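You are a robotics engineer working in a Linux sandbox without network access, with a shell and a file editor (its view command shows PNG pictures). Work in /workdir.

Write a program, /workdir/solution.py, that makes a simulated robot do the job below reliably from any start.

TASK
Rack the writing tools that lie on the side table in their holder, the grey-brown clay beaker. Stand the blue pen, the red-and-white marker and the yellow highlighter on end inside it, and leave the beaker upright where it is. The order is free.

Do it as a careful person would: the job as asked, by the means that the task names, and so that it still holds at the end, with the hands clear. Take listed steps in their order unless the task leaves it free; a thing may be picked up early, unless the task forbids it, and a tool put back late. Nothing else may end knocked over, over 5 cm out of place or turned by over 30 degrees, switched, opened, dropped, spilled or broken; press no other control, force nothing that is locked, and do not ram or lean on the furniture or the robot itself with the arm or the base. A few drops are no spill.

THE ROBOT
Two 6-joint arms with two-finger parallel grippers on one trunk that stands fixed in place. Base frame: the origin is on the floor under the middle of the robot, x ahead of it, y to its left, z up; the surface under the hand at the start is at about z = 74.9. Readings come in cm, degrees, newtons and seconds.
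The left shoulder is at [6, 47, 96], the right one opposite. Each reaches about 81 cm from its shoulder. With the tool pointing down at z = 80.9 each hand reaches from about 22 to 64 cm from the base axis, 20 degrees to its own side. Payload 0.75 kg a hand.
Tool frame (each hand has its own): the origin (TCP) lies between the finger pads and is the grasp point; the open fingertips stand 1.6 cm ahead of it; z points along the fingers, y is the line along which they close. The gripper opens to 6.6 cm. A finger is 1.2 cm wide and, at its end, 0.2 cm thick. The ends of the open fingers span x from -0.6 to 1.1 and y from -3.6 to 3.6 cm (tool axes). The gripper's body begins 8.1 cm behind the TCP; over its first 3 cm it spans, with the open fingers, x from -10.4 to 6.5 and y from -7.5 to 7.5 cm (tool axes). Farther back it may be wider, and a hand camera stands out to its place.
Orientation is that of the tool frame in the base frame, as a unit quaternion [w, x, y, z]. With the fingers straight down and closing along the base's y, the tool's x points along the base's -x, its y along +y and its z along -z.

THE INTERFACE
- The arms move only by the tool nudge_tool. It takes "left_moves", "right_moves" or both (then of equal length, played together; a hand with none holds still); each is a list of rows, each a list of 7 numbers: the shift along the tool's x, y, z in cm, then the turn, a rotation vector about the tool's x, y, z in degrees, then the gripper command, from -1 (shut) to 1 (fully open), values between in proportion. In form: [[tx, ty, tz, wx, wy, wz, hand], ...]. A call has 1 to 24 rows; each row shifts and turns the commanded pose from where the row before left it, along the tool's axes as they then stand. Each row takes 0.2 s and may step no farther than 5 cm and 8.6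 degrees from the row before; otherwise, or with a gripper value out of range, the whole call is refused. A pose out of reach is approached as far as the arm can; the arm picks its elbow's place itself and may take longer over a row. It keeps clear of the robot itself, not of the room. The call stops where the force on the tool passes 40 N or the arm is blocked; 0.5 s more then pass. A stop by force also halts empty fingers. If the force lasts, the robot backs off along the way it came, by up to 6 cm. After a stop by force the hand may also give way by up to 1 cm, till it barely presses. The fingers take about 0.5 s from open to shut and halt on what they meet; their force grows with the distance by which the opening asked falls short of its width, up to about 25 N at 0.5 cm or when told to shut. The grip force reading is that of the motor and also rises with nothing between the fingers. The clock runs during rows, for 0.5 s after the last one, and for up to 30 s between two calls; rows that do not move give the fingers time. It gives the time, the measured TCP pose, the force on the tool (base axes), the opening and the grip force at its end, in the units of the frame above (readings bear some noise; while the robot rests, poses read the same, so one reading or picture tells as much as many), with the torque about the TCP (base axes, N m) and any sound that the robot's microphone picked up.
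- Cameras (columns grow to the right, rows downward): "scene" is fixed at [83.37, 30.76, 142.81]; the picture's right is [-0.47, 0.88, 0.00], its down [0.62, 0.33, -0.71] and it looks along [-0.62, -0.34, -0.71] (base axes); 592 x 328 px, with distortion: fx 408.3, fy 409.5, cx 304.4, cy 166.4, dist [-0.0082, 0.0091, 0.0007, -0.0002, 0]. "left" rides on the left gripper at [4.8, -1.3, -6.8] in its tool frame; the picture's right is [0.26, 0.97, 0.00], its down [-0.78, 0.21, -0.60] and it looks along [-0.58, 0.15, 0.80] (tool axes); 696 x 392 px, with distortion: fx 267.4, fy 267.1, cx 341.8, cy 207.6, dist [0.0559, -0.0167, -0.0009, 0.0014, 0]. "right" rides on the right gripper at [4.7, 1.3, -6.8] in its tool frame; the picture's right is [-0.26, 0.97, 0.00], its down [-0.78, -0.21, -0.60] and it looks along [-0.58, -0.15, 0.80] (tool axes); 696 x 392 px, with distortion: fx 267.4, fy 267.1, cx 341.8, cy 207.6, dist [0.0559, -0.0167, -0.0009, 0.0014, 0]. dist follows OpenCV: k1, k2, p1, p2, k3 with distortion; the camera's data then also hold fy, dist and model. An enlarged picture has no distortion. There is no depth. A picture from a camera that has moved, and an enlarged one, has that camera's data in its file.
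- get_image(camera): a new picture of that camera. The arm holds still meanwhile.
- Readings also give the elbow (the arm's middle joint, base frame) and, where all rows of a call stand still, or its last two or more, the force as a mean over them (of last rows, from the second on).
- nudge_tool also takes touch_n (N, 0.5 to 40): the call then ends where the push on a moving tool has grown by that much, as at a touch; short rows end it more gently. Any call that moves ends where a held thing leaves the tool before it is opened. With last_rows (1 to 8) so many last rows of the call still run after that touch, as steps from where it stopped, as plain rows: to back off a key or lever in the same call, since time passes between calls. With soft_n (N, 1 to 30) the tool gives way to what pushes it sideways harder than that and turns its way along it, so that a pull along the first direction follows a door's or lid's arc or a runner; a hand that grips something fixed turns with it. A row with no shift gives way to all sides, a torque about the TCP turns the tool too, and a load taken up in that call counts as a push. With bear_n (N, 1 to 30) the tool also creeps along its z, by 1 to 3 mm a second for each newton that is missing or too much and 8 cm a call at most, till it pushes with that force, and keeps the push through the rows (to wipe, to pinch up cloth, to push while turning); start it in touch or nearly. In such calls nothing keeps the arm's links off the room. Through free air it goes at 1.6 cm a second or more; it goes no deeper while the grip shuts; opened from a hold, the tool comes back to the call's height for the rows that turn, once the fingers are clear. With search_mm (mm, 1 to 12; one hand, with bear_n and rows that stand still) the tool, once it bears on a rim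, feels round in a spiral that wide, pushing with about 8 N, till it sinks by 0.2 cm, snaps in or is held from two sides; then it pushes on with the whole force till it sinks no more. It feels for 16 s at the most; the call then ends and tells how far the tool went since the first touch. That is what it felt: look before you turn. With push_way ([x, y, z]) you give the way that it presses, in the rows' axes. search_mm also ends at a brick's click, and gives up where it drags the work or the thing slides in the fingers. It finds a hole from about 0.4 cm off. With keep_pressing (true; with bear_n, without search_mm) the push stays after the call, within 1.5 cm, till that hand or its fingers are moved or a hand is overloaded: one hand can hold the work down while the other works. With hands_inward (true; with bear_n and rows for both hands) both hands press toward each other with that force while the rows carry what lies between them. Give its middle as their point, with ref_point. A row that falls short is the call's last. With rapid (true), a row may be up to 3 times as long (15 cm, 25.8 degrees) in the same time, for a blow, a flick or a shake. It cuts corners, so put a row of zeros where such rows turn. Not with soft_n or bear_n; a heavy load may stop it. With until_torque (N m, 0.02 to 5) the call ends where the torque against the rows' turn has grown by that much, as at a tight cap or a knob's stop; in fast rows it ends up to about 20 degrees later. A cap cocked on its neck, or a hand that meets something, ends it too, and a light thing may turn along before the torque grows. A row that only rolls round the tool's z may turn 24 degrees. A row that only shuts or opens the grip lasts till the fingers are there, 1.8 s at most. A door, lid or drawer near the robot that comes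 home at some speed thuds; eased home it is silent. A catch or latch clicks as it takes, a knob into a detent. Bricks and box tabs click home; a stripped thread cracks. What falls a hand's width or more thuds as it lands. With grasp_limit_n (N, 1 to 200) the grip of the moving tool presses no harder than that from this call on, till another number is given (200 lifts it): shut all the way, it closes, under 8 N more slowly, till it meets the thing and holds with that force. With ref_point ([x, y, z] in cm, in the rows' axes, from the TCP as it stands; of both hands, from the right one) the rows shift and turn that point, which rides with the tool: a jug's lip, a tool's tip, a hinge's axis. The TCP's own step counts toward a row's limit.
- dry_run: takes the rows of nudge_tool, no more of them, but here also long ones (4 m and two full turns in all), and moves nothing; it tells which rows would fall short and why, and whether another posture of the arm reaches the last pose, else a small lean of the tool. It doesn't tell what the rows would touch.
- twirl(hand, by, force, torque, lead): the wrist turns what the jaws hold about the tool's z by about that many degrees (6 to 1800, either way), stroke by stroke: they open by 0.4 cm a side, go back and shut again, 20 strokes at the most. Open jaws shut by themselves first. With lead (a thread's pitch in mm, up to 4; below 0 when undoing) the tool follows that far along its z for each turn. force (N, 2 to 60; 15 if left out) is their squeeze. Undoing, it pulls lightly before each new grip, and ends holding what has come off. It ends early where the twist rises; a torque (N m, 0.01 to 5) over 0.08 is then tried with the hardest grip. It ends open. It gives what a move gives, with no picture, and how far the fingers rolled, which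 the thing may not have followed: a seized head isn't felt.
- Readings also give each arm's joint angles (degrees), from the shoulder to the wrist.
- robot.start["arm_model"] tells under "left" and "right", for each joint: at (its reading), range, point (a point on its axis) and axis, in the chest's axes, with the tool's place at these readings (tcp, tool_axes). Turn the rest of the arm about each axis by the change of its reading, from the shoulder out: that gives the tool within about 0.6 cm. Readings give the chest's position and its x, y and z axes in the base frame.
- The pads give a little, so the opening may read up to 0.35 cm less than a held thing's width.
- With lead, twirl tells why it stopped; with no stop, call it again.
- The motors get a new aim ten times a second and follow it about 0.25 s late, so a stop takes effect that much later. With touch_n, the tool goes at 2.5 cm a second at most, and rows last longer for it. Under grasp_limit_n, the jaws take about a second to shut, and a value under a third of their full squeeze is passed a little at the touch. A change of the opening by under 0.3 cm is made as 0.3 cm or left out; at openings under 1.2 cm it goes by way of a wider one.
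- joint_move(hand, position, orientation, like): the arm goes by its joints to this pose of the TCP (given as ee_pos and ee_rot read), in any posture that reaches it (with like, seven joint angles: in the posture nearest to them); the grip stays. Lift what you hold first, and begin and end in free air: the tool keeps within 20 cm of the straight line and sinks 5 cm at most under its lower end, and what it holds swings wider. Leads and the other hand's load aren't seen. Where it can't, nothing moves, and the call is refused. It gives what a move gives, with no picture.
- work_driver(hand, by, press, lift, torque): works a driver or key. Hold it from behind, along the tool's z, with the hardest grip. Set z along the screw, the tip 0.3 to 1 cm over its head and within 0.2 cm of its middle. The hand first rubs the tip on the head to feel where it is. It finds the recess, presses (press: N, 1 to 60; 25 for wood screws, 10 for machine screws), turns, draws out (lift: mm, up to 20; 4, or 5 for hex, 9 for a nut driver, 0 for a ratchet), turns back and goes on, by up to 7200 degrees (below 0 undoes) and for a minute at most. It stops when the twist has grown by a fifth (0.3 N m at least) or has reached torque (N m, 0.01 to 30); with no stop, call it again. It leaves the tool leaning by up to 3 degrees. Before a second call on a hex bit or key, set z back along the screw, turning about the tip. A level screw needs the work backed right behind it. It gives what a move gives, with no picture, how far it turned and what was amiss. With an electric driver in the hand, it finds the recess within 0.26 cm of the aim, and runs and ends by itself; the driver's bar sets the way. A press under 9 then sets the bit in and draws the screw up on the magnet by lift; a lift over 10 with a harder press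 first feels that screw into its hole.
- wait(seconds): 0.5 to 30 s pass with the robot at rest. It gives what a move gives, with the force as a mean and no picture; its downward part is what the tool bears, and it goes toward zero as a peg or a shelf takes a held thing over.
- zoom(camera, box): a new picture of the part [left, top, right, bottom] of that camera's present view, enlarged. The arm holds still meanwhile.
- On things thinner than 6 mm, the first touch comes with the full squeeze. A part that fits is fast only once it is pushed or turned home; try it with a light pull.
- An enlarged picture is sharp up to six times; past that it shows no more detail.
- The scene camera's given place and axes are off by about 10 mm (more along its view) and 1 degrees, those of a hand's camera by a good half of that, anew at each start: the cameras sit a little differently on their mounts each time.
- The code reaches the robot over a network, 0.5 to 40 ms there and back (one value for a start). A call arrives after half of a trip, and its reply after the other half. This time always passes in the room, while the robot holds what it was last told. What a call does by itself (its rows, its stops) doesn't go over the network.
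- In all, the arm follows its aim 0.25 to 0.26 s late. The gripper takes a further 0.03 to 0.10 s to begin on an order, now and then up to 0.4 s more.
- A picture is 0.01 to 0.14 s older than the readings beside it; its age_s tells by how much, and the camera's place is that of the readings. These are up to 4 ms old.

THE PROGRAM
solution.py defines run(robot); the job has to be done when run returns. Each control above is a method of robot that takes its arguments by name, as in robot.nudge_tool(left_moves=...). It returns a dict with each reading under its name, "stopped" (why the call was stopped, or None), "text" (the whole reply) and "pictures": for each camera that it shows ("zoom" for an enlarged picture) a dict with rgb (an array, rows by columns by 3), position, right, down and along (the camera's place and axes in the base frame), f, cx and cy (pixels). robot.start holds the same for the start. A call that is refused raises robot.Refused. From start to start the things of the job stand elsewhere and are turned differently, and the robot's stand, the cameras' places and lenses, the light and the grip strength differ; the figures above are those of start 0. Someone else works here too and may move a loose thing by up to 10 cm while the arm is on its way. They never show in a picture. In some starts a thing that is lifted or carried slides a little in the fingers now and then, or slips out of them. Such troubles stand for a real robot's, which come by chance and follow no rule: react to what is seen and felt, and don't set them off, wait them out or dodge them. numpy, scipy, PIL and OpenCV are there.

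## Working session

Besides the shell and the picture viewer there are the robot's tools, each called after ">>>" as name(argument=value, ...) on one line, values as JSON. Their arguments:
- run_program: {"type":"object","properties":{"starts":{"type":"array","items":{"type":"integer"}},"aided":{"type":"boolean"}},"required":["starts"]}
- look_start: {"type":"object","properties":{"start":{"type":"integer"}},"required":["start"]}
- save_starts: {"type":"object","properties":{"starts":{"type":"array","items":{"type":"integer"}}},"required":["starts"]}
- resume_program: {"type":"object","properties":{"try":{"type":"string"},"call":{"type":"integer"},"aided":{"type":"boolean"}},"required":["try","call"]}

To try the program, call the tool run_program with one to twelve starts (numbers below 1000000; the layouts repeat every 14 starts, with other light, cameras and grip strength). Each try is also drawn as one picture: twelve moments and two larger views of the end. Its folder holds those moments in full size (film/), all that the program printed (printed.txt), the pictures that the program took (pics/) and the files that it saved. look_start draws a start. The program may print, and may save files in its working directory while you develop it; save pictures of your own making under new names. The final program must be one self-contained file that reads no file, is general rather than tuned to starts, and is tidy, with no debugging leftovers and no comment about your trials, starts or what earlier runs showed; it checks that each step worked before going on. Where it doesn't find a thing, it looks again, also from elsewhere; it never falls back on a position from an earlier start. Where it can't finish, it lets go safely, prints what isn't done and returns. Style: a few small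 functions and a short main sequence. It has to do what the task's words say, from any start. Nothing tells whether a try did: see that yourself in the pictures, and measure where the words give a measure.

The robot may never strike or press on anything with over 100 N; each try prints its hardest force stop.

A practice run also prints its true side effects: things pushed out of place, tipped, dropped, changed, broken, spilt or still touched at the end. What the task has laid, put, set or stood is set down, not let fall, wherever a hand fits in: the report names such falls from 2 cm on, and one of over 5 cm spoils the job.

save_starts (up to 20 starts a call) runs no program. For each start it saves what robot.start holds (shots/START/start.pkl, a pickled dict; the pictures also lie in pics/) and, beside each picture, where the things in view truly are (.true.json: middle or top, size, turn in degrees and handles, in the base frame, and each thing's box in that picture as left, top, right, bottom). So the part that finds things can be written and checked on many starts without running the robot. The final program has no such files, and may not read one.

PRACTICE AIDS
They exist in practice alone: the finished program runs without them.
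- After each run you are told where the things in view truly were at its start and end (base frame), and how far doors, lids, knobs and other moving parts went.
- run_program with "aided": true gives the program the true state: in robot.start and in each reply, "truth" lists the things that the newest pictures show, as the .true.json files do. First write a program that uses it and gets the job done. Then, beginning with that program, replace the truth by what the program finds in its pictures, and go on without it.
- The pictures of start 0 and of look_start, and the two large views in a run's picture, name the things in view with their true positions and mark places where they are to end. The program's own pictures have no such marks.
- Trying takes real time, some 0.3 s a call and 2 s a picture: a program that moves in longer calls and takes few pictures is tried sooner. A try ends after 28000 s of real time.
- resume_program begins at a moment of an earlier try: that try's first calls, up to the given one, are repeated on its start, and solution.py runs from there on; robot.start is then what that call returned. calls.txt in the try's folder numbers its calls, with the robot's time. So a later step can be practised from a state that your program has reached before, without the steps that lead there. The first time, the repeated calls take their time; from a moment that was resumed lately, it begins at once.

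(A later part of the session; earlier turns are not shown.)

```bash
            count = int(max(norm(shift) / 3, norm(twist) / 8)) + 1
            for _ in range(count):
                rows.append(np.r_[shift @ self.aim_axes / count, twist / count, self.opening / 3.3 - 1].tolist())
                self.aim, self.aim_axes = self.aim + shift / count, self.aim_axes @ turn(twist, 1 / count)
        for first in range(0, len(rows), 24):
            reply = self.robot.nudge_tool(**{f"{self.side}_moves": rows[first:first + 24]})
            self.read(reply)
            trouble = reply["stopped"] or ("now the measured" in reply["text"] and "the arm fell short")
            if trouble:
                self.aim, self.aim_axes = self.tcp, self.axes
            if self.grip and self.width < 0.8 * self.grip.pen.radius:
                trouble, self.grip = f"the {self.grip.pen.name} slipped out", None
            if trouble:
                raise Retry(trouble)
        say("   move", self.side, self.tcp, "err", self.tcp - self.aim, "F", self.push, "w", self.width, "q", self.joints.round().astype(int).tolist())  # dev

    def move(self, tcp, axes=None):
        axes = self.aim_axes if axes is None else axes
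        if self.inverse(tcp, axes, -4) is None:
            raise Retry("a pose is out of reach")
        self.follow([(tcp, axes)])

    def steer(self, tcp, axes):
        """Moves down to the pose, making up for the way that the soft joints trail the aim."""
        self.move(tcp + 0.7 * (self.aim - self.tcp) * FLAT - 0.6 * Z, axes)

    def set_opening(self, opening, rows=2):
        self.opening = opening
        self.follow([(self.aim, self.aim_axes)] * rows)

    def rise(self, height):
        """Goes up, drawing in toward the shoulder only as far as the reach demands."""
        inward = unit((self.shoulder - self.aim) * FLAT)
        for share, back in itertools.product((1, 0.7, 0.4), (0, 1, 2, 4)):
            tcp = self.aim + share * height * Z + back * inward
            if self.inverse(tcp, self.aim_axes, -4) is not None:
                return self.move(tcp)


E
cat > src/d_job.py <<'E'
# ---------------------------------------------------------------- the room

class Room:
    """The two arms and what is known of the things on the table."""

    def __init__(self, robot):
        self.robot = robot
        self.arms = [Arm(robot, side) for side in ("left", "right")]
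        self.scene_eye = np.array(robot.start["pictures"]["scene"]["position"])
        self.poses, self.racked, self.handled = {}, set(), set()
        self.on_table = []  # points where something was seen to rest
        self.snags = []  # points in the beaker where a pen's tip was held up

    def other(self, arm):
        return self.arms[arm is self.arms[0]]

    def distance(self, points, skip=None):
        """From each point to the nearest thing or to the robot's own deck."""
        gaps = [np.maximum(points[..., 0] - 17, points[..., 2] - 83.5)]
        for thing, pose in self.poses.items():
            if thing is BEAKER:
                gaps.append(to_column(points, pose[0], thing.radius, thing.length))
            elif thing is BOTTLE:
                gaps.append(np.minimum(to_column(points, pose[0], 3.4, 19), to_column(points, pose[0], 1.7, 27)) - 1)
            elif thing is not skip:
                gaps.append(to_segment(points, pose) - thing.radius)
        return np.min(gaps, 0)

    def clearance(self, arm, q, opening, skip=None):
        """Least gap between the arm and anything else; the fingers may touch the table."""
        middles, radii = arm.balls(q, opening)
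        others, other_radii = self.other(arm).balls(self.other(arm).joints, 6.6)
        gaps = np.minimum(self.distance(middles, skip), (norm(middles[:, None] - others) - other_radii).min(1) - 2)
        return min((gaps - radii).min(), (middles[:, 2] - radii - TABLE_Z)[2 * len(FINGER_BALLS):].min())


def sight(arm, q, eye, target):
    """How far the arm stays from the line of sight."""
    middles, radii = arm.balls(q, 1.5)
    return (to_segment(middles, np.array([eye, target])) - radii).min()


def travel(room, arm, goal):
    """Takes the arm, and what it holds, to the joint angles by a free way."""
    def clearance(q):
        tcp, axes, _ = arm.forward(q)
        load = tcp + (np.linspace(*arm.grip.pose, 8) if arm.grip else 1.6 * Z[None]) @ axes.T
        return min(room.clearance(arm, q, arm.opening), room.distance(load).min() - 1, load[:, 2].min() - TABLE_Z)

    start = arm.inverse(arm.aim, arm.aim_axes, -14)
    start = arm.joints if start is None else start
    at_ends = np.array([clearance(start), clearance(goal)]) - 0.5
    for spread in np.linspace(0, 50, 500):
        via = np.clip((start + goal) / 2 + spread * RNG.normal(size=6) * [0.5, 0.6, 0.6, 1, 0.6, 1], JOINT_LOW, JOINT_HIGH)
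        path = np.vstack([np.linspace(a, b, int(np.abs(a - b).max() / 4) + 2)[1:] for a, b in ((start, via), (via, goal))])
        from_ends = np.abs(path[:, None] - [start, goal]).max(2)
        needed = np.minimum((at_ends + from_ends / 15).min(1), 5 - spread / 20)
        if all(clearance(q) > need for q, need in zip(path, needed)):
            say("  travel", arm.side, "spread", spread, "steps", len(path), at_ends)  # dev
            arm.follow([arm.forward(q)[:2] for q in path])
            if np.abs(arm.joints - goal).max() > 25:
                raise Retry(f"the {arm.side} arm did not arrive")
            return
    raise Retry(f"no free way for the {arm.side} arm")


def watch(room, arm, target, afresh=False):
    """Parks the hand high up with its camera on the target; afresh, from another side than now."""
    options = []
    for distance, bearing, height in itertools.product(range(27, 56, 4), range(85, 170, 12), (112, 118)):
        tcp = target * FLAT + distance * heading(-arm.sign * bearing) + height * Z
        axes = frame(target - tcp, Z) @ frame(Z - 0.2 * X, -X).T
        q = arm.inverse(tcp, axes, 6)
        if q is None or -arm.sign * tcp[1] < 14 or room.clearance(arm, q, 6.6) < 5:
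            continue
        ray = tcp + axes @ CAMERA - target
        score = (min(angle(ray, room.scene_eye - target), 35) - angle(ray, Z) - abs(bearing - 125) / 8
                 + 3 * min(sight(arm, q, room.scene_eye, target), 9))
        if BOTTLE in room.poses:
            score += 4 * min(to_segment(np.linspace(target - 9 * Z, tcp, 30), room.poses[BOTTLE]).min(), 8)
        if afresh:
            score += 2 * min(angle(ray, arm.eye - target), 25) + 5 * RNG.random()
            score += 4 * min(sight(room.other(arm), room.other(arm).joints, target + ray, target), 4)
        options.append((score, q))
    arm.opening = 6.6
    travel(room, arm, best_of(options, f"no place for the {arm.side} hand to look from"))


def best_of(options, complaint):
    if not options:
        raise Retry(complaint)
    return max(options, key=lambda option: option[0])[1]


def look_at_beaker(room, watchers):
    """Whole and close views from two or more places, all shifted so that they agree on where the beaker is."""
    seen = [view_beaker(room.robot, camera) for camera in ["scene"] + [arm.side for arm in watchers]]
    for attempt in range(4):
        seen = [one for one in seen if one]
        agreed = max(([b for b in seen if norm(a[2] - b[2]) < 7] for a in seen), key=len, default=[])
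        if len(agreed) >= 2:
            break
        if attempt == 3:
            raise Retry("the beaker is not seen standing on the table")
        arm = watchers[attempt % len(watchers)]
        watch(room, arm, seen[0][2] + 9 * Z if seen else somewhere_on_table(), afresh=True)
        seen.append(view_beaker(room.robot, arm.side))
    wholes, closes, feet = zip(*agreed)
    foot = np.mean(feet, 0) * FLAT + TABLE_Z * Z
    if BEAKER not in room.poses or norm(foot - room.poses[BEAKER][0]) > 2.5:
        room.poses[BEAKER] = np.array([foot, foot + BEAKER.length * Z])
    for whole, close, foot in agreed:
        whole.origin = close.origin = close.origin + room.poses[BEAKER][0] - foot
    say("  beaker", room.poses[BEAKER][0], [v.camera for v in wholes], np.array(feet) - room.poses[BEAKER][0])  # dev
    return wholes, closes


def somewhere_on_table():
    return np.r_[WORK_AREA.mean(0) + RNG.uniform(-12, 8, 2), TABLE_Z]


def survey(room, afresh=False):
    """Parks both hands and finds everything anew. Returns the scene camera's view, to notice later changes."""
    target = room.poses[BEAKER][1] if BEAKER in room.poses else np.r_[WORK_AREA.mean(0), TABLE_Z]
    for arm in sorted(room.arms, key=lambda arm: arm.tcp[2]):
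        watch(room, arm, (target + somewhere_on_table()) / 2 if afresh else target, afresh)
    wholes, closes = look_at_beaker(room, room.arms)
    room.racked = set()
    for thing in (BOTTLE, *PENS):
        last = room.poses.pop(thing, None)
        pose = find_in_beaker(thing, closes, room.poses[BEAKER], last) if thing in room.handled else None
        if pose is not None:
            room.racked.add(thing)
        else:
            pose = locate(thing, wholes)
            if pose is not None:
                room.on_table.extend(pose[:, :2])
        if pose is not None or (thing is BOTTLE and last is not None):
            room.poses[thing] = last if pose is None else pose


def locate(thing, views):
    """The thing's pose on the table from the first view that shows it well, else from the best; or None."""
    best, best_score = None, 0.25
    for view in views:
        pose, score = find_closely(thing, view)
        note("locate", [view], thing, pose, score=score)  # dev
        if score > best_score:
            best, best_score = pose, score
        if score > 0.55:
            break
    return best


# ---------------------------------------------------------------- planning

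def grip_at(pen, order, lean):
    """The grip got on a lying pen when the hand leans back over the gripped end, fingertips on the table."""
    along, _, down = turn(Y, -lean).T
    corner = np.array([-0.6 * np.sign(lean), 0, 1.6])
    head = Z * (corner @ down - pen.radius) / down[2] - along * pen.holds[::order][0]
    return Grip(pen, np.array([head, head + along * pen.length]), order)


def pick_opening(pen):
    return 2 * pen.radius + 2.2


def table_pose(grip, lying, roll):
    """Hand pose with the pen lying on the table, the hand rolled about it out of the upright."""
    along = axis_of(lying)
    return grip.hand_pose(lying, turn(along, roll) @ np.cross(along, Z))


def table_options(room, arm, grip, lying):
    """Ways (score, (roll, joints of a pose above)) for the arm to come down on the lying pen with this grip."""
    for roll in (0, 8, -8, 16, -16, 24, -24):
        tcp, axes = table_pose(grip, lying, roll)
        low, at, *above = (arm.inverse(tcp + height * Z, axes, 2) for height in (-1.5, 0, 13, 10, 7))
        above = [q for q in above if q is not None]
        if low is None or at is None or not above or np.abs(above[0] - low).max() > 70:
            continue
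        gap = min(room.clearance(arm, q, pick_opening(grip.pen), grip.pen) for q in (at, above[0]))
        if gap > 0.3:
            yield 4 * np.log(min(gap, 3)) - (roll / 11) ** 2 + ease(low) + ease(above[0]) + len(above) / 2, (roll, above[0])


def ease(q):
    """0 where the joints have room to spare, less near their limits."""
    return -(ramp(np.minimum(q - JOINT_LOW, JOINT_HIGH - q), np.array([10, 8, 25, 25, 15, 25]), 0) ** 2).sum()


def slots(room, pen):
    """The best places (score, standing pose, entry point of the tip) for the pen, leaning on the rim all around."""
    middle = room.poses[BEAKER][0] * FLAT
    rings = np.linspace(0.5, FLOOR_RADIUS - pen.radius - 0.25, 4)
    feet = np.vstack([radius * heading(np.arange(0, 360, 15)) for radius in rings])
    found = []
    for side in heading(np.arange(0, 360, 30)):
        rim = side * (MOUTH_RADIUS - pen.radius - 0.2)
        foot, entry = np.tile(feet, (3, 1)), np.vstack([feet + share * (rim - feet) for share in (0, 0.3, 0.6)])
        tip, gate = middle + foot + FLOOR_Z * Z, middle + entry + RIM_Z * Z
        body = unit(middle + rim + RIM_Z * Z - tip) * pen.length
        deep = np.vstack([np.linspace(tip, gate, 12), np.linspace(tip, tip + body, 16)])
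        high = np.vstack([np.linspace(gate - Z, gate + 5 * Z, 7), np.linspace(gate, gate + body / 2, 7)])
        deep_gap, high_gap = np.full(len(tip), 0.7), np.minimum(MOUTH_RADIUS - pen.radius - norm(entry), 1.3)
        for other in room.racked:
            deep_gap = np.minimum(deep_gap, to_segment(deep, room.poses[other]).min(0) - other.radius - pen.radius)
            high_gap = np.minimum(high_gap, to_segment(high, room.poses[other]).min(0) - other.radius - pen.radius)
        score = 6 * (deep_gap + high_gap) - norm(foot - 0.5 * side) * (2 - len(room.racked)) - angle(body, Z) / 15
        for snag in room.snags:
            score -= 5 * ramp(norm(deep - snag).min(0), 2, 0)
        best = np.argmax(score)
        if high_gap[best] > 0.3:
            found.append((score[best], np.array([tip[best] + body[best], tip[best]]), gate[best]))
    return found


def hover_height(room):
    """Height for a carried pen's tip that clears the beaker and the pens in it."""
    return max([RIM_Z] + [room.poses[pen][:, 2].max() for pen in room.racked])


def rack_options(room, arm, grip, places):
    """Ways (score, (standing pose, entry point, joints of a pose above)) to stand the gripped pen in the beaker."""
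    rim = room.poses[BEAKER][1]
    inward = unit((arm.shoulder - rim) * FLAT)
    for (merit, standing, gate), closing in itertools.product(places, heading(np.arange(0, 360, 10))):
        tcp, axes = grip.hand_pose(standing, closing)
        down = arm.inverse(tcp, axes, 1)
        entering = None if down is None else arm.inverse(tcp + gate - standing[1] + 2 * Z, axes, 1)
        if entering is None or np.abs(entering - down).max() > 50:
            continue
        over = tcp + gate - standing[1] + (hover_height(room) + 4.5 - RIM_Z) * Z
        above = next((q for back in (0, 2, 4) if (q := arm.inverse(over + back * inward, axes)) is not None), None)
        if above is None:
            continue
        gaps = [room.clearance(arm, q, 2 * grip.pen.radius + 1, grip.pen) for q in (down, entering, above)]
        if gaps[0] < -0.4 or min(gaps[1:]) < 1.5:
            continue
        middles, radii = arm.balls(down, 0)
        palm_gap = (room.distance(middles, grip.pen) - radii)[2 * len(FINGER_BALLS):].min()
        view = sum(min(sight(arm, entering, eye, rim), sight(arm, entering, eye, gate + 6 * Z) + 1, 3.5)
                   for eye in (room.scene_eye, room.other(arm).eye))
        score = merit + 2.5 * min(gaps[0], 0.8) + min(palm_gap, *gaps[1:], 4) + view + ease(down) + ease(entering)
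        if palm_gap > 1.2:
            yield score - abs(down[3]) / 100, (standing, gate, above)


def plan_pick(room, pen, pose, to_rack=True):
    """The best (arm, grip, roll, joints above) to take the lying pen, such that this arm can also rack it."""
    places = sorted(slots(room, pen), key=lambda place: -place[0])
    options = []
    for arm, order, lean in itertools.product(room.arms, (1, -1), (27, 18, 9, 1)):
        grip = grip_at(pen, order, lean)
        score, way = max(table_options(room, arm, grip, pose[::order]), key=lambda option: option[0], default=(0, None))
        if way and to_rack:
            score += max((option[0] for option in rack_options(room, arm, grip, places)), default=-np.inf)
        if way and score > -np.inf:
            options.append((score + lean / 20 + 0.3 * RNG.random(), (arm, grip, *way)))
    return best_of(options, f"the {pen.name} cannot be reached")


# ---------------------------------------------------------------- steps

def lower(arm, tcp, axes, step):
    """Goes down to the pose step by step. Returns False as soon as something holds the hand up."""
    start = arm.tcp
    for point in np.linspace(start, tcp, int(abs(start[2] - tcp[2]) / step) + 2)[1:]:
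        arm.steer(point, axes)
        lag = arm.tcp[2] - arm.aim[2]
        if lag > 1.6 or (lag > 0.9 and arm.push > 12):
            return False
    return True


def pick(room, arm, grip, roll, above):
    """Takes the pen off the table, guided by the hand's own camera."""
    pen = grip.pen
    arm.opening = 0
    travel(room, arm, above)
    arm.set_opening(0)
    shut = View(room.robot, arm.side)
    arm.set_opening(pick_opening(pen))
    view = View(room.robot, arm.side)
    offset = camera_offset(shut, view, arm.tcp, arm.axes)
    lying = room.poses[pen][::grip.order]
    for height, leeway in ((4.5, 5), (2.3, 2.5), (None, 1.5)):
        view.origin = view.origin + offset
        seen, score = find_on_table(pen, view, lying.mean(0), 12)
        note("hover", [view], pen, seen, score=score, shift=None if seen is None else seen[::grip.order] - lying)  # dev
        if score < 0.1 or norm(seen[::grip.order][0] - lying[0]) > leeway or angle(grip.order * axis_of(seen), axis_of(lying)) > 15:
            raise Retry(f"the {pen.name} is not where it was")
        lying = seen[::grip.order]
        tcp, axes = table_pose(grip, lying, roll)
        if height:
            arm.steer(tcp + (height + 1) * Z, axes)
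            arm.steer(tcp + height * Z, axes)
            view = View(room.robot, arm.side)
    lower(arm, tcp - 2 * Z, axes, 0.6)
    sink = abs(axes[2, 1]) * (pick_opening(pen) / 2 - pen.radius)
    say("  touch", arm.tcp - tcp, "sink", sink)  # dev
    arm.move(arm.aim * FLAT + (arm.tcp[2] - 0.3) * Z)
    arm.opening = 2 * pen.radius + 0.4
    arm.move(arm.aim - 1.5 * sink * Z)
    arm.set_opening(0)
    if not 1.2 * pen.radius < arm.width < 2.6 * pen.radius:
        arm.set_opening(pick_opening(pen))
        raise Retry(f"the fingers missed the {pen.name}")
    arm.grip = grip
    room.handled.add(pen)
    del room.poses[pen]
    arm.rise(8)


def measure_grip(room, arm, doubt):
    """Corrects the grip so that the readings put the pen where the cameras see it against the beaker."""
    beaker, grip = room.poses[BEAKER], arm.grip
    _, views = look_at_beaker(room, [room.other(arm)])
    if room.poses[BEAKER] is not beaker:
        for pen in room.racked:
            room.poses[pen] = room.poses[pen] + room.poses[BEAKER] - beaker
        raise Retry("the beaker is not where it was")
    expected = arm.held_pose()
    seen = find_in_air(grip.pen, views, expected[::grip.order], doubt)[::grip.order]
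    grip.pose = (seen - arm.tcp) @ arm.axes
    return norm(seen[1] - expected[1])


def tip_pose(arm, tip, direction):
    """Hand pose near the present one that puts the held pen's tip there, pointing that way."""
    axes = swing(arm.aim_axes @ axis_of(arm.grip.pose), direction) @ arm.aim_axes
    return tip - axes @ arm.aim_axes.T @ arm.axes @ arm.grip.pose[1], axes


def rack(room, arm):
    """Stands the held pen in the beaker and lets go."""
    pen = arm.grip.pen
    standing, gate, above = best_of(list(rack_options(room, arm, arm.grip, slots(room, pen))),
                                    f"no way into the beaker for the {pen.name}")
    direction = axis_of(standing)
    say(" rack", pen.name, standing - room.poses[BEAKER][0], "gate", gate - room.poses[BEAKER][0], "above", above)  # dev
    travel(room, arm, above)
    measure_grip(room, arm, 2.0)
    for height in (hover_height(room) + 2.2, hover_height(room) + 1):
        arm.steer(*tip_pose(arm, gate * FLAT + height * Z, direction))
    for _ in range(5):
        measure_grip(room, arm, 0.8)
        say("  off gate", arm.held_pose()[1] - gate, angle(axis_of(arm.held_pose()), direction))  # dev
        if norm((arm.held_pose()[1] - gate) * FLAT) < 0.45:
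            break
        arm.steer(*tip_pose(arm, gate * FLAT + height * Z, direction))
    else:
        raise Retry(f"the {pen.name} does not come to rest over the beaker")
    if not lower(arm, *tip_pose(arm, gate - 0.5 * Z, direction), 1.5) or measure_grip(room, arm, 0.6) > 1.2:
        room.snags.append(arm.held_pose()[1])
        raise Retry(f"the {pen.name} met something at the beaker's mouth")
    lower(arm, *tip_pose(arm, standing[1], direction), 1.0)
    say("  bottom", arm.held_pose() - standing)  # dev
    note("release", [], pen, arm.held_pose(), rel=arm.held_pose() - room.poses[BEAKER][0])  # dev
    if arm.held_pose()[1, 2] > FLOOR_Z + 1.5:
        room.snags.append(arm.held_pose()[1])
        raise Retry(f"the {pen.name} does not reach the beaker's floor")
    let_go(room, arm, 1.2)
    arm.move(arm.aim - 4 * arm.aim_axes[:, 2] + 1.5 * Z)
    arm.rise(6)


def let_go(room, arm, play):
    grip, pose = arm.grip, arm.held_pose()
    arm.move(arm.aim * FLAT + (arm.tcp[2] - 0.2) * Z)
    arm.grip, room.poses[grip.pen] = None, pose[::grip.order]
    arm.set_opening(2 * grip.pen.radius + play, 3)


def free_spots(room, pen):
    """Lying poses between the places where things have been seen on the table, the roomiest first."""
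    hull = cv2.convexHull(np.float32(room.on_table + [room.poses[BEAKER][0, :2]]))
    middles = np.column_stack([RNG.uniform(hull.min((0, 1)), hull.max((0, 1)), (600, 2)), np.full(600, TABLE_Z + pen.radius)])
    poses = pose_from(middles, heading(RNG.uniform(0, 360, 600)), pen.length)
    inset = np.array([min(cv2.pointPolygonTest(hull, tuple(end[:2]), True) for end in pose) for pose in poses])
    gaps = room.distance(np.linspace(poses[:, 0], poses[:, 1], 10), pen).min(0)
    return [poses[i] for i in np.argsort(-np.minimum(gaps, 9) - np.minimum(inset, 3)) if inset[i] > 0 and gaps[i] > 3.5]


def lay_down(room, arm):
    """Lays the held pen on the table, if possible where one of the arms can rack it from."""
    grip, options = arm.grip, []
    for lying in free_spots(room, grip.pen):
        ways = list(table_options(room, arm, grip, lying))
        if ways:
            options.append((can_rack(room, grip.pen, lying[::grip.order]), (lying, *best_of(ways, ""))))
            if options[-1][0] or len(options) == 12:
                break
    lying, roll, above = best_of(options, f"no place to lay the {grip.pen.name} down")
    say(" lay down", lying, roll)  # dev
    travel(room, arm, above)
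    tcp, axes = table_pose(grip, lying, roll)
    arm.steer(tcp + 3.5 * Z, axes)
    lower(arm, tcp - 3 * Z, axes, 0.6)
    let_go(room, arm, 1.5)
    arm.rise(8)


def can_rack(room, pen, pose):
    try:
        return bool(plan_pick(room, pen, pose))
    except Retry:
        return False


def put_away(room, pen):
    """Racks the pen, or hands it on by way of the table if no arm reaches both it and the beaker."""
    direct = can_rack(room, pen, room.poses[pen])
    arm, *way = plan_pick(room, pen, room.poses[pen], direct)
    say("== pick", pen.name, arm.side, "order", way[0].order, "lean", 90 - angle(axis_of(way[0].pose), Z), "roll", way[1], direct)  # dev
    room.snags = []
    pick(room, arm, *way)
    for _ in range(4 if direct else 0):
        try:
            return rack(room, arm)
        except Retry as trouble:
            if not arm.grip:
                raise
            print(f"Trying again: {trouble}.")
            arm.rise(max(hover_height(room) + 5 - arm.held_pose()[1, 2], 1))
            watch(room, room.other(arm), room.poses[BEAKER][1])
    lay_down(room, arm)


def run(robot):
    room = Room(robot)
    attempts = dict.fromkeys(PENS, 0)
    afresh = False
    for _ in range(16):
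        try:
            survey(room, afresh)
            if len(room.racked) == len(PENS):
                print("All three stand in the beaker.")
                return
            lying = [pen for pen in PENS if pen in room.poses and pen not in room.racked]
            afresh = not lying
            if lying:
                pen = min(lying, key=lambda pen: attempts[pen] // 2)
                attempts[pen] += 1
                put_away(room, pen)
        except Retry as trouble:
            print(f"Trying again: {trouble}.")
            for arm in room.arms:
                if arm.tcp[2] < RIM_Z + 8:
                    arm.rise(10)
    print("Not done:", ", ".join(pen.name for pen in PENS if pen not in room.racked))
E
python3 - <<'E'
s=open('/workdir/src/b_vision.py').read()
s=s.replace("strain = np.minimum(norm(poses[:, 0] - last[::order][0]), 4)","strain = 0 if last is None else np.minimum(norm(poses[:, 0] - last[::order][0]), 4)")
open('/workdir/src/b_vision.py','w').write(s)
E
cat > src/z_dev.py <<'E'


import builtins, pickle, time
_LOG, _OUT, _TRUTH, _T = [], [], {}, [0]
_NM = {'pen': 'pen', 'marker': 'marker pen', 'highlighter': 'highlighter', 'beaker': 'clay beaker', 'bottle': 'glass water bottle'}
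def _f(a):
    if isinstance(a, (float, np.floating)): return f'{a:.2f}'
    if isinstance(a, np.ndarray): return str((np.round(a, 1) + 0).tolist()).replace(' ', '')
    if isinstance(a, list): return '[' + ','.join(_f(x) for x in a) + ']'
    return str(a)
def say(*a): _OUT.append(f'{_T[0]:5.0f} ' + ' '.join(_f(x) for x in a))
def print(*a): say('!!', *a); builtins.print(*a)
def note(tag, views, thing, pose, **kw):
    t = _TRUTH.get(_NM[thing.name]) if thing else None
    extra = []
    if t and pose is not None:
        extra = ['TRUE-err', pose.mean(0) - t['centre']]
        if 'rel' in kw: extra += ['REL-err', kw['rel'].mean(0) - (np.array(t['centre']) - _TRUTH['clay beaker']['centre'] + [0, 0, 4.7]), 'foot', t['foot_top_z'][0]]
    say(f'  #{len(_LOG)}', tag, thing and thing.name, [v.camera for v in views], *[x for k, v in kw.items() for x in (k, v)], *extra)
    _LOG.append(dict(tag=tag, thing=thing and thing.name, pose=pose, kw=kw, truth=dict(_TRUTH),
                     views=[dict(camera=v.camera, origin=v.origin, axes=v.axes, pic=v.picture) for v in views]))
class _Spy:
    def __init__(s, r): s.r = r; s.start = r.start; s.Refused = r.Refused
    def __getattr__(s, n):
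        def call(**kw):
            r = getattr(s.r, n)(**kw)
            for t in r.get('truth', []):
                o = _TRUTH.get(t['name'])
                if o and t['name'] in ('clay beaker', 'glass water bottle') and (norm(np.subtract(t['centre'], o['centre'])) > .25 or abs(t['tilt'] - o['tilt']) > 2): say('!! TRUE moved', t['name'], t['centre'], t['tilt'])
                _TRUTH[t['name']] = t
            _T[0] = r.get('time_s', _T[0])
            if n == 'nudge_tool':
                for l in r['text'].split('\n'):
                    if not l.startswith(('time_s', 'left_', 'right_', 'chest', 'left joints', 'right joints')): say('!! TEXT', l)
            return r
        return call
_run = run
def run(robot):
    t0 = time.process_time()
    try: _run(_Spy(robot))
    finally:
        say('cpu', time.process_time() - t0)
        open('out.txt', 'w').write('\n'.join(_OUT) + '\n')
        for e in _LOG:
            for v in e['views']:
                if v['pic']['rgb'].ndim == 3: v['pic']['rgb'] = cv2.imencode('.jpg', v['pic']['rgb'][..., ::-1], [1, 96, cv2.IMWRITE_JPEG_SAMPLING_FACTOR, cv2.IMWRITE_JPEG_SAMPLING_FACTOR_444])[1]
        pickle.dump(_LOG, open('log.pkl', 'wb'))
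E
cat > build.sh <<'E'
#!/bin/bash
cd /workdir
if [ "$1" = final ]; then cat src/[a-e]_*.py | grep -v '# dev$' > solution.py; else cat src/[a-e]_*.py src/z_dev.py > solution.py; fi
python3 -m py_compile solution.py && wc -l solution.py
E
cat > show.py <<'E'
"""show.py cols width run:idx,idx ... | run:regex   -> pics/a.png with the fits drawn"""
import glob
exec(''.join(open(f).read() for f in sorted(glob.glob('/workdir/src/[a-e]_*.py'))))
def note(*a,**k):pass
def say(*a):pass
from lm import *
TH={t.name:t for t in (*PENS,BEAKER,BOTTLE)}
def mkview(v):
    pic=dict(v['pic']);pic['rgb']=np.ascontiguousarray(cv2.imdecode(pic['rgb'],1)[...,::-1])
    class R:
        start={'pictures':{v['camera']:pic}}
        def zoom(s,**k):return {'pictures':{'zoom':pic}}
    w=View(R(),v['camera']);w.origin,w.axes=v['origin'],v['axes'];return w
def load(run): return pickle.load(open(f'/workdir/runs/{run}/log.pkl','rb'))
if __name__=='__main__':
    ims=[];W=int(sys.argv[2])
    for arg in sys.argv[3:]:
        run,sel=arg.split(':');L=load(run)
        idx=[int(i) for i in sel.split(',')] if sel[0].isdigit() else [i for i,e in enumerate(L) if re.search(sel,f"{e['tag']} {e['thing']}")]
        for i in idx:
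            e=L[i]
            for v in e['views']:
                w=mkview(v);im=w.picture['rgb'].copy()
                if e['thing']:draw(im,w,TH[e['thing']],e['pose'])
                else:
                    for p in w.project(e['pose']):cv2.circle(im,(int(p[0]),int(p[1])),1,(0,255,0))
                if not os.environ.get('FULL'):h=im.shape[0];x=(im.shape[1]-h)//2;im=im[:,x:x+h]
                ims.append((f"{run.split('start')[1]} #{i} {e['tag']} {v['camera']}",im))
    mont(ims,int(sys.argv[1]),'/workdir/pics/a.png',1,.6,(W,W if not os.environ.get('FULL') else W*9//16))
E
chmod +x build.sh; ./build.sh; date
```

```text
964 solution.py
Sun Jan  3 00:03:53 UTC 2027
```

>>> run_program(starts=[0,5], aided=true)

```text
start 0: the program ran to its end; ended at 454 s after 423 calls; force stops 0; side effects: none; picture: runs/005_start0/film.png
truly, at the start (base frame, cm): pen middle [40.5, -8.5, 75.4], turned -173.0 degrees; clay beaker middle [54.2, 8.2, 79.6], turned 111.0 degrees; marker pen middle [36.6, 3.2, 75.8], turned -66.0 degrees; highlighter middle [40.4, 16.3, 75.7], turned 11.0 degrees; lid middle [60.9, -13.2, 101.2], turned -20.0 degrees; glass water bottle middle [60.9, -13.2, 88.3], turned -20.0 degrees
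truly, at the end (base frame, cm): pen middle [53.2, 8.3, 81.8], turned 161.0 degrees; clay beaker middle [54.2, 8.2, 79.6], turned 111.0 degrees; marker pen middle [56.1, 8.2, 82.2], turned -50.0 degrees; highlighter middle [40.4, 16.3, 75.7], turned 11.0 degrees; lid middle [60.9, -13.2, 101.2], turned -20.0 degrees; glass water bottle middle [60.9, -13.2, 88.3], turned -20.0 degrees
Trying again: the highlighter is not where it was.
Trying again: the highlighter is not where it was.
Trying again: the marker slipped out.
Trying again: the marker slipped out.
Trying again: the highlighter is not where it was.
Trying again: the highlighter is not where it was.
Trying again: the highlighter is not where it was.
Trying again: the highlighter is not where it was.
Trying again: the highlighter is not where it was.
Trying again: the highlighter is not where it was.
Trying again: the highlighter is not where it was.
Trying again: the highlighter is not where it was.
Trying again: the highlighter is not where it was.
Trying again: the highlighter is not where it was.
Not done: highlighter

start 5: the program ran to its end; ended at 288 s after 265 calls; force stops 3, the hardest at 40 N; side effects: none; picture: runs/005_start5/film.png
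truly, at the start (base frame, cm): pen middle [50.2, -14.1, 75.4], turned 180.0 degrees; clay beaker middle [57.7, -5.5, 79.6], turned 147.0 degrees; marker pen middle [31.2, -11.9, 75.8], turned -92.0 degrees; highlighter middle [52.1, 10.8, 75.7], turned -15.0 degrees; lid middle [65.2, -22.2, 101.2], turned -20.0 degrees; glass water bottle middle [65.2, -22.2, 88.3], turned -20.0 degrees
truly, at the end (base frame, cm): pen middle [56.9, -7.4, 82.2], turned -109.0 degrees; clay beaker middle [57.7, -5.5, 79.6], turned 147.0 degrees; marker pen middle [31.8, -9.8, 75.9], turned -92.0 degrees; highlighter middle [61.2, 6.5, 75.7], turned -120.0 degrees; lid middle [65.2, -22.2, 101.2], turned -20.0 degrees; glass water bottle middle [65.2, -22.2, 88.3], turned -20.0 degrees
Trying again: the highlighter is not where it was.
Trying again: the highlighter is not where it was.
Trying again: the marker is not where it was.
Trying again: the marker slipped out.
Trying again: the beaker is not where it was.
Trying again: the highlighter is not seen in the hand.
Trying again: stopped in row 7 (left hand): the force on the tool passed its limit at 40 N (the readings are from after the stop); the commanded pose is now the measured one.
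Trying again: stopped in row 4 (left hand): the force on the tool passed its limit at 40 N (the readings are from after the stop); the commanded pose is now the measured one.
Trying again: stopped in row 2 (left hand): the force on the tool passed its limit at 40 N (the readings are from after the stop); the commanded pose is now the measured one.
Trying again: the highlighter cannot be reached.
Trying again: the highlighter slipped out.
Trying again: the left arm did not arrive.
Trying again: the left arm did not arrive.
Trying again: the left arm did not arrive.
Trying again: the left arm did not arrive.
Trying again: the left arm did not arrive.
Trying again: the left arm did not arrive.
Trying again: the left arm did not arrive.
Trying again: the left arm did not arrive.
Not done: highlighter, marker
```

```bash
cd /workdir && cat src/a_head.py src/b_vision.py
```

```text
"""Stands the highlighter, the marker and the pen in the clay beaker.

One hand takes a pen near an end, turns it upright and lowers it into a free part of the beaker,
while the scene camera and the other hand's camera measure its tip against the rim.
Lengths are in cm and angles in degrees. A thing's pose is the pair of end points of its axis.
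"""
import itertools
from dataclasses import dataclass

import cv2
import numpy as np
from scipy.spatial.transform import Rotation

X, Y, Z = np.eye(3)
FLAT = X + Y
TABLE_Z = 74.9
WORK_AREA = np.array([[19.0, -42.0], [82.0, 42.0]])
RNG = np.random.default_rng(0)


@dataclass(frozen=True)
class Thing:
    """A round thing. Its bands are (colour, from, to, radius, weight) along its axis."""
    name: str
    length: float
    radius: float
    bands: tuple = ()
    holds: tuple = ()  # where to grip it: so far from its first or from its second end


HIGHLIGHTER = Thing("highlighter", 12.2, 0.82, (("yellow", 0.8, 12.2, 0.8, 1),), (2.0, 2.0))
MARKER = Thing("marker", 13.5, 0.9, (("red", 0, 0.75, 0.85, 2.5), ("pale", 0.75, 8.6, 0.85, 0.25),
                                     ("red", 8.8, 13.5, 0.9, 1)), (2.6, 2.6))
PEN = Thing("pen", 14.2, 0.52, (("blue", 0.9, 9.45, 0.52, 1), ("dark", 9.45, 12.9, 0.52, 0.7)), (3.2, 3.4))
BEAKER = Thing("beaker", 9.5, 3.65)
BOTTLE = Thing("bottle", 27.0, 3.4, (("green", 0.5, 9.5, 3.4, 1), ("green", 19, 25, 1.4, 0.6)))
PENS = (HIGHLIGHTER, MARKER, PEN)
RIM_Z, MOUTH_RADIUS = TABLE_Z + BEAKER.length, 3.26
FLOOR_Z, FLOOR_RADIUS = TABLE_Z + 0.7, 2.7


class Retry(Exception):
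    """A step did not work."""


# ---------------------------------------------------------------- geometry

def norm(v):
    return np.linalg.norm(v, axis=-1)


def unit(v):
    return v / (norm(v)[..., None] + 1e-12)


def angle(a, b):
    return np.degrees(np.arccos(np.clip((unit(a) * unit(b)).sum(-1), -1, 1)))


def turn(axis, degrees):
    return cv2.Rodrigues(axis * np.radians(degrees))[0]


def swing(a, b):
    """The least rotation that takes the direction a to b."""
    return turn(unit(np.cross(a, b)), angle(a, b))


def heading(degrees):
    a = np.radians(degrees)
    return np.stack([np.cos(a), np.sin(a), 0 * a], -1)


def frame(x, toward_y):
    """Axes (as columns) with the first along x and the second as near to toward_y as can be."""
    z = unit(np.cross(x, toward_y))
    return np.column_stack([unit(x), np.cross(z, unit(x)), z])


def axis_of(pose):
    return unit(pose[..., 1, :] - pose[..., 0, :])


def pose_from(middle, axis, length):
    return np.stack([middle - axis * length / 2, middle + axis * length / 2], -2)


def at_height(point, direction, z):
    """Where the line through the point meets the level z."""
    return point + direction * ((z - point[..., 2]) / direction[..., 2])[..., None]


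def to_segment(points, pose):
    start, span = pose[0], pose[1] - pose[0]
    share = np.clip((points - start) @ span / (span @ span), 0, 1)
    return norm(points - start - share[..., None] * span)


def to_column(points, foot, radius, height):
    aside, above = norm((points - foot) * FLAT) - radius, points[..., 2] - foot[2] - height
    return np.hypot(np.maximum(aside, 0), np.maximum(above, 0)) + np.minimum(np.maximum(aside, above), 0)


# ---------------------------------------------------------------- vision

def ramp(value, low, high):
    return np.clip((value - low) / (high - low), 0, 1)


def colour_maps(rgb, blur):
    """How much each pixel is of each colour, judged against the pale table top."""
    smooth = cv2.GaussianBlur(rgb.astype(np.float32), (0, 0), blur)
    grey = smooth.mean(2)
    low, high = np.percentile(grey, [75, 95])
    table = np.median(smooth[(grey >= low) & (grey <= high)], axis=0)
    r, g, b = np.log(smooth / table + 0.04).transpose(2, 0, 1)
    light = (r + g + b) / 3
    return {"red": ramp(r - g + np.minimum(b - g, 0), 0.15, 0.6),
            "yellow": ramp(g - b - 1.5 * np.abs(r - g), 0.12, 0.5),
            "blue": ramp(np.minimum(b - r, 1.6 * (b - g)), 0.18, 0.55),
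            "green": ramp(np.minimum(2 * g - r - b, 2 * (g - r)), 0.06, 0.17),
            "dark": ramp(-light, 0.5, 1.1),
            "pale": ramp(light, -1.5, -0.7) * ramp(np.abs(r - b), 0.6, 0.35),
            "light": light,
            "clay": 3 * np.clip(r - g, -0.15, 0.1) - light}


class View:
    """An undistorted picture with the place and the axes (as rows) of its camera."""

    def __init__(self, robot, camera, box=None):
        self.robot, self.camera = robot, camera
        whole = [0, 0, *robot.start["pictures"][camera]["rgb"].shape[1::-1]]
        picture = robot.zoom(camera=camera, box=box or whole)["pictures"]["zoom"]
        self.origin = np.array(picture["position"], float)
        self.axes = np.array([picture[k] for k in ("right", "down", "along")], float)
        self.focal, self.centre = picture["f"], np.array([picture["cx"], picture["cy"]])
        self.size = np.array(picture["rgb"].shape[1::-1])
        self.maps = colour_maps(picture["rgb"], 0.5 + self.focal / 1500)
        self.picture = picture  # dev

    def project(self, points):
        local = (points - self.origin) @ self.axes.T
        return local[..., :2] / np.maximum(local[..., 2:], 0.1) * self.focal + self.centre

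    def rays(self, pixels):
        return np.column_stack([(pixels - self.centre) / self.focal, np.ones(len(pixels))]) @ self.axes

    def sample(self, colour, points):
        """The colour map at the points; nan outside the picture."""
        pixels = self.project(points).astype(np.float32).reshape(len(points), -1, 2)
        values = cv2.remap(self.maps[colour], pixels, None, cv2.INTER_LINEAR, borderValue=np.nan)
        return values.reshape(points.shape[:-1])

    def closer(self, point, radius):
        """A new, enlarged picture of what lies around the point, with this view's camera pose."""
        middle = np.clip(self.project(point), 0, self.size)
        half = max(20, self.focal * radius / norm(point - self.origin))
        box = np.clip([middle - half, middle + half], 0, self.size - 1)
        view = View(self.robot, self.camera, box.astype(int).ravel().tolist())
        view.origin, view.axes = self.origin, self.axes
        return view


def probe_points(view, poses, probes):
    """Places probes, given as (along the axis, aside, toward the camera), on each of the poses."""
    along = axis_of(poses)
    aside = unit(np.cross(along, view.origin - poses[:, 0]))
    points = poses[:, :1] + probes.reshape(-1, 3) @ np.stack([along, aside, np.cross(aside, along)], 1)
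    return points.reshape(len(poses), *probes.shape)


def band_score(thing, view, poses, beaker=None):
    """How well the thing's bands stand out from what is around them: about 1 at best."""
    across = np.array([-1.3, -0.72, 0, 0.72, 1.3])
    facing = (axis_of(poses) * unit(view.origin - poses.mean(1))).sum(1, keepdims=True)
    score = 0
    for colour, start, end, radius, weight in thing.bands:
        count = int((end - start) / 0.55) + 2
        along = np.r_[start - 0.2, np.linspace(start + 0.15, end - 0.15, count), end + 0.2]
        probes = np.broadcast_arrays(along[:, None], across * radius, np.sqrt(ramp(across ** 2, 1, 0)) * radius)
        points = probe_points(view, poses, np.stack(probes, -1))
        values = view.sample(colour, points)
        contrast = values[..., 1:4].mean(-1) - values[..., ::4].mean(-1)
        contrast[(along - thing.length / 2) * np.sign(facing) > thing.length / 2] = np.nan
        if beaker is not None:
            spots = points[:, :, 2]
            off_mouth = norm((at_height(spots, view.origin - spots, RIM_Z) - beaker[0]) * FLAT) > MOUTH_RADIUS
            contrast[(spots[..., 2] < RIM_Z) & off_mouth] = np.nan
        score += weight * np.nansum(contrast[:, 1:-1] - 0.2, 1) * (end - start) / count
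        score -= weight * np.nansum(np.maximum(contrast[:, [0, -1]], 0), 1) * min(0.5, (end - start) / 4)
    best = 0.8 * sum(weight * (end - start) for _, start, end, _, weight in thing.bands)
    return score / best * ramp(np.abs(facing[:, 0]), 1, 0.85)


def beaker_score(view, poses, step):
    """How well the beaker's outline and its dark mouth show, compared a step to each side of their edges."""
    def ring(radius, degrees, height=BEAKER.length):
        return radius * heading(degrees)[:, ::-1] + height * X

    def outline(grow):
        heights = np.linspace(1.2, 9, 10)
        side = np.column_stack([heights, np.interp(heights, [0, 9.5], [3.1, BEAKER.radius]) + grow, 0 * heights])
        return np.vstack([side, side * [1, -1, 1], ring(3.0 + grow, np.arange(-50, 51, 20), 0.1),
                          ring(BEAKER.radius + grow, np.arange(90, 271, 15)),
                          ring(MOUTH_RADIUS + min(grow, 0.25), np.arange(0, 360, 10))])

    def sample(colour, probes):
        return view.sample(colour, probe_points(view, poses, probes))

    edges = np.tanh((sample("clay", outline(-step)) - sample("clay", outline(step))) / 0.25)
    mouth = sample("light", np.vstack([ring(r, np.arange(0, 360, 30)) for r in (1.2, 2.4)]))
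    wall = sample("light", ring(3.5, np.arange(-50, 51, 25), 7))
    depth = np.median(wall, 1) - np.percentile(mouth, 20, 1)
    return np.nan_to_num(edges).mean(1) * ramp(np.nan_to_num(depth), 0, 0.45)


def search(score, poses, spread, settle, rounds=14):
    """Best pose and its score, by ever finer random changes of the best of the given poses."""
    for spread in spread * 0.75 ** np.arange(rounds):
        poses = settle(poses)
        scores = score(poses)
        best = poses[np.argsort(-scores)[:16]]
        changes = RNG.normal(size=(16, len(best), 2, 3)) * RNG.random((16, len(best), 2, 1))
        changes += RNG.normal(size=(16, len(best), 1, 3)) * RNG.random((16, len(best), 1, 1))
        poses = np.vstack([best, *(best + spread * changes), *(best + 0.6 * (best[:4, None] - RNG.permutation(best)))])
    return best[0], scores.max()


def find_on_table(thing, view, near=None, within=0):
    """Pose and score of the thing as it lies or stands on the table, anywhere or near a point."""
    def settle(poses):
        lying = thing in PENS
        middle = poses.mean(1) * FLAT + Z * (TABLE_Z + (thing.radius if lying else thing.length / 2))
        return pose_from(middle, unit(axis_of(poses) * FLAT) if lying else Z, thing.length)

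    def score(poses):
        return beaker_score(view, poses, 0.4) if thing is BEAKER else band_score(thing, view, poses)

    colour = thing.bands[0][0] if thing.bands else "dark"
    height = {BEAKER: BEAKER.length, BOTTLE: 4}.get(thing, thing.radius)
    spots = at_height(view.origin, view.rays(np.argwhere(view.maps[colour] > 0.5)[:, ::-1]), TABLE_Z + height)
    low, high = WORK_AREA if near is None else (near[:2] - within, near[:2] + within)
    spots = spots[np.all((spots[:, :2] > low) & (spots[:, :2] < high), 1)]
    if len(spots) < 5:
        return None, 0
    spots = np.unique(np.round(spots / 0.5), axis=0) * 0.5
    axes = Z
    if thing in PENS:
        axes = heading(RNG.uniform(0, 360, 5000))
        spots = RNG.choice(spots, 5000) + axes * RNG.uniform(-0.5, 0.5, (5000, 1)) * thing.length
    pose, value = search(score, pose_from(spots, axes, thing.length), 1.0, settle)
    if thing in PENS:
        turned = pose[::-1] + axis_of(pose) * np.linspace(-10, 10, 60)[:, None, None]
        pose, value = max((pose, value), search(score, turned, 0.5, settle), key=lambda found: found[1])
    return pose, value


def find_closely(thing, view, near=None, within=0):
    """Finds the thing on the table in a whole picture, then once more in an enlarged one."""
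    pose, _ = find_on_table(thing, view, near, within)
    if pose is None:
        return None, 0
    middle = pose.mean(0)
    return find_on_table(thing, view.closer(middle, thing.length / 2 + 3), middle, 9)


def view_beaker(robot, camera):
    """Whole and close view, levelled by the beaker's axis, and where they have its foot; None if it isn't seen."""
    whole = View(robot, camera)
    pose, score = find_on_table(BEAKER, whole)
    note("beaker0", [whole], BEAKER, pose, score=score)  # dev
    if score < 0.35:
        return None
    close = whole.closer(pose[1] + 4 * Z, 14)
    for step in (0.35, 0.12):
        starts = pose + unit(pose[1] - close.origin) * np.linspace(-6, 6, 50)[:, None, None]
        pose, score = search(lambda poses: beaker_score(close, poses, step) - (angle(axis_of(poses), Z) / 50) ** 2,
                             starts, 3 * step, lambda poses: pose_from(poses.mean(1), axis_of(poses), BEAKER.length))
    note("beaker1", [close], BEAKER, pose, score=score)  # dev
    if score < 0.45:
        return None
    level = swing(axis_of(pose), Z)
    foot = close.origin + level @ (pose[0] - close.origin)
    whole.axes = close.axes = close.axes @ level.T
    return whole, close, foot


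def find_in_air(pen, views, expected, doubt):
    """Pose of a held pen from several views, given that it lies within about doubt of the expected one."""
    def score(poses):
        strain = (norm(poses.mean(1) - expected.mean(0)) / doubt) ** 2
        strain += (angle(axis_of(poses), axis_of(expected)) / (5 * doubt)) ** 2
        return sum(band_score(pen, view, poses) for view in views) - 0.05 * np.log1p(strain)

    starts = expected + doubt * (RNG.normal(size=(6000, 1, 3)) + RNG.normal(size=(6000, 2, 3)) / 3)
    pose, _ = max((search(score, part, 1.5, lambda poses: pose_from(poses.mean(1), axis_of(poses), pen.length), 16)
                   for part in np.split(starts, 3)), key=lambda found: found[1])
    support = sorted(band_score(pen, view, pose[None])[0] for view in views)
    note("air", views, pen, pose, support=support, shift=pose - expected)  # dev
    if support[-2] < 0.15:
        raise Retry(f"the {pen.name} is not seen in the hand")
    return pose


def find_in_beaker(pen, views, beaker, last):
    """Pose of the pen if two of the views show it standing in the beaker, else None."""
    def inside(points, radius):
        off = (points - beaker[0]) * FLAT
        return beaker[0] * FLAT + unit(off) * np.minimum(norm(off), radius - pen.radius)[:, None]

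    def settle(poses):
        foot = inside(poses[:, 0], FLOOR_RADIUS) + Z * (FLOOR_Z + 0.2)
        axis = unit(inside(at_height(foot, poses[:, 1] - foot, RIM_Z), MOUTH_RADIUS) + Z * RIM_Z - foot)
        return np.stack([foot, foot + axis * pen.length], 1)

    def stand(order):
        def score(poses):
            strain = 0 if last is None else np.minimum(norm(poses[:, 0] - last[::order][0]), 4)
            return sum(band_score(pen, view, poses[:, ::order], beaker) for view in views) - 0.03 * strain

        pose, value = search(score, beaker + RNG.uniform(-3, 3, (2500, 2, 3)) * FLAT, 1.0, settle)
        return pose[::order], value

    pose, _ = max(stand(1), stand(-1), key=lambda found: found[1])
    support = sorted(band_score(pen, view, pose[None], beaker)[0] for view in views)
    note("racked", views, pen, pose, support=support, rel=pose - beaker[0])  # dev
    return pose if support[-2] > 0.06 else None


def camera_offset(shut, opened, tcp, axes):
    """How far a hand camera sits from where it is read, from where it shows the shut fingertips."""
    tip, shoulders = np.array([0.6, 0, 1.6]), np.array([[3, -2.6, -4], [3, 2.6, -4]])
    edges = tcp + np.vstack(np.linspace([tip, tip], tip + 0.35 * (shoulders - tip), 16)) @ axes.T
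    _, aside, inward = frame(tcp + axes @ tip - shut.origin, axes[:, 1]).T
    steps = np.arange(-1.8, 1.8, 0.05)
    shifts = np.array([a * aside + b * inward for a in steps for b in steps])
    shut.maps["finger"] = ramp(opened.maps["light"] - shut.maps["light"], 0.1, 0.4)
    score = sum(np.sign(depth) * shut.sample("finger", shifts[:, None] + edges + depth * inward).mean(1) / 2
                for depth in (-0.15, -0.04, 0.04, 0.15))
    note("fingers", [shut], None, edges + shifts[np.nanargmax(score)], score=np.nanmax(score), off=shifts[np.nanargmax(score)] @ axes)  # dev
    return -shifts[np.nanargmax(score)] if np.nanmax(score) > 0.4 else np.zeros(3)
```

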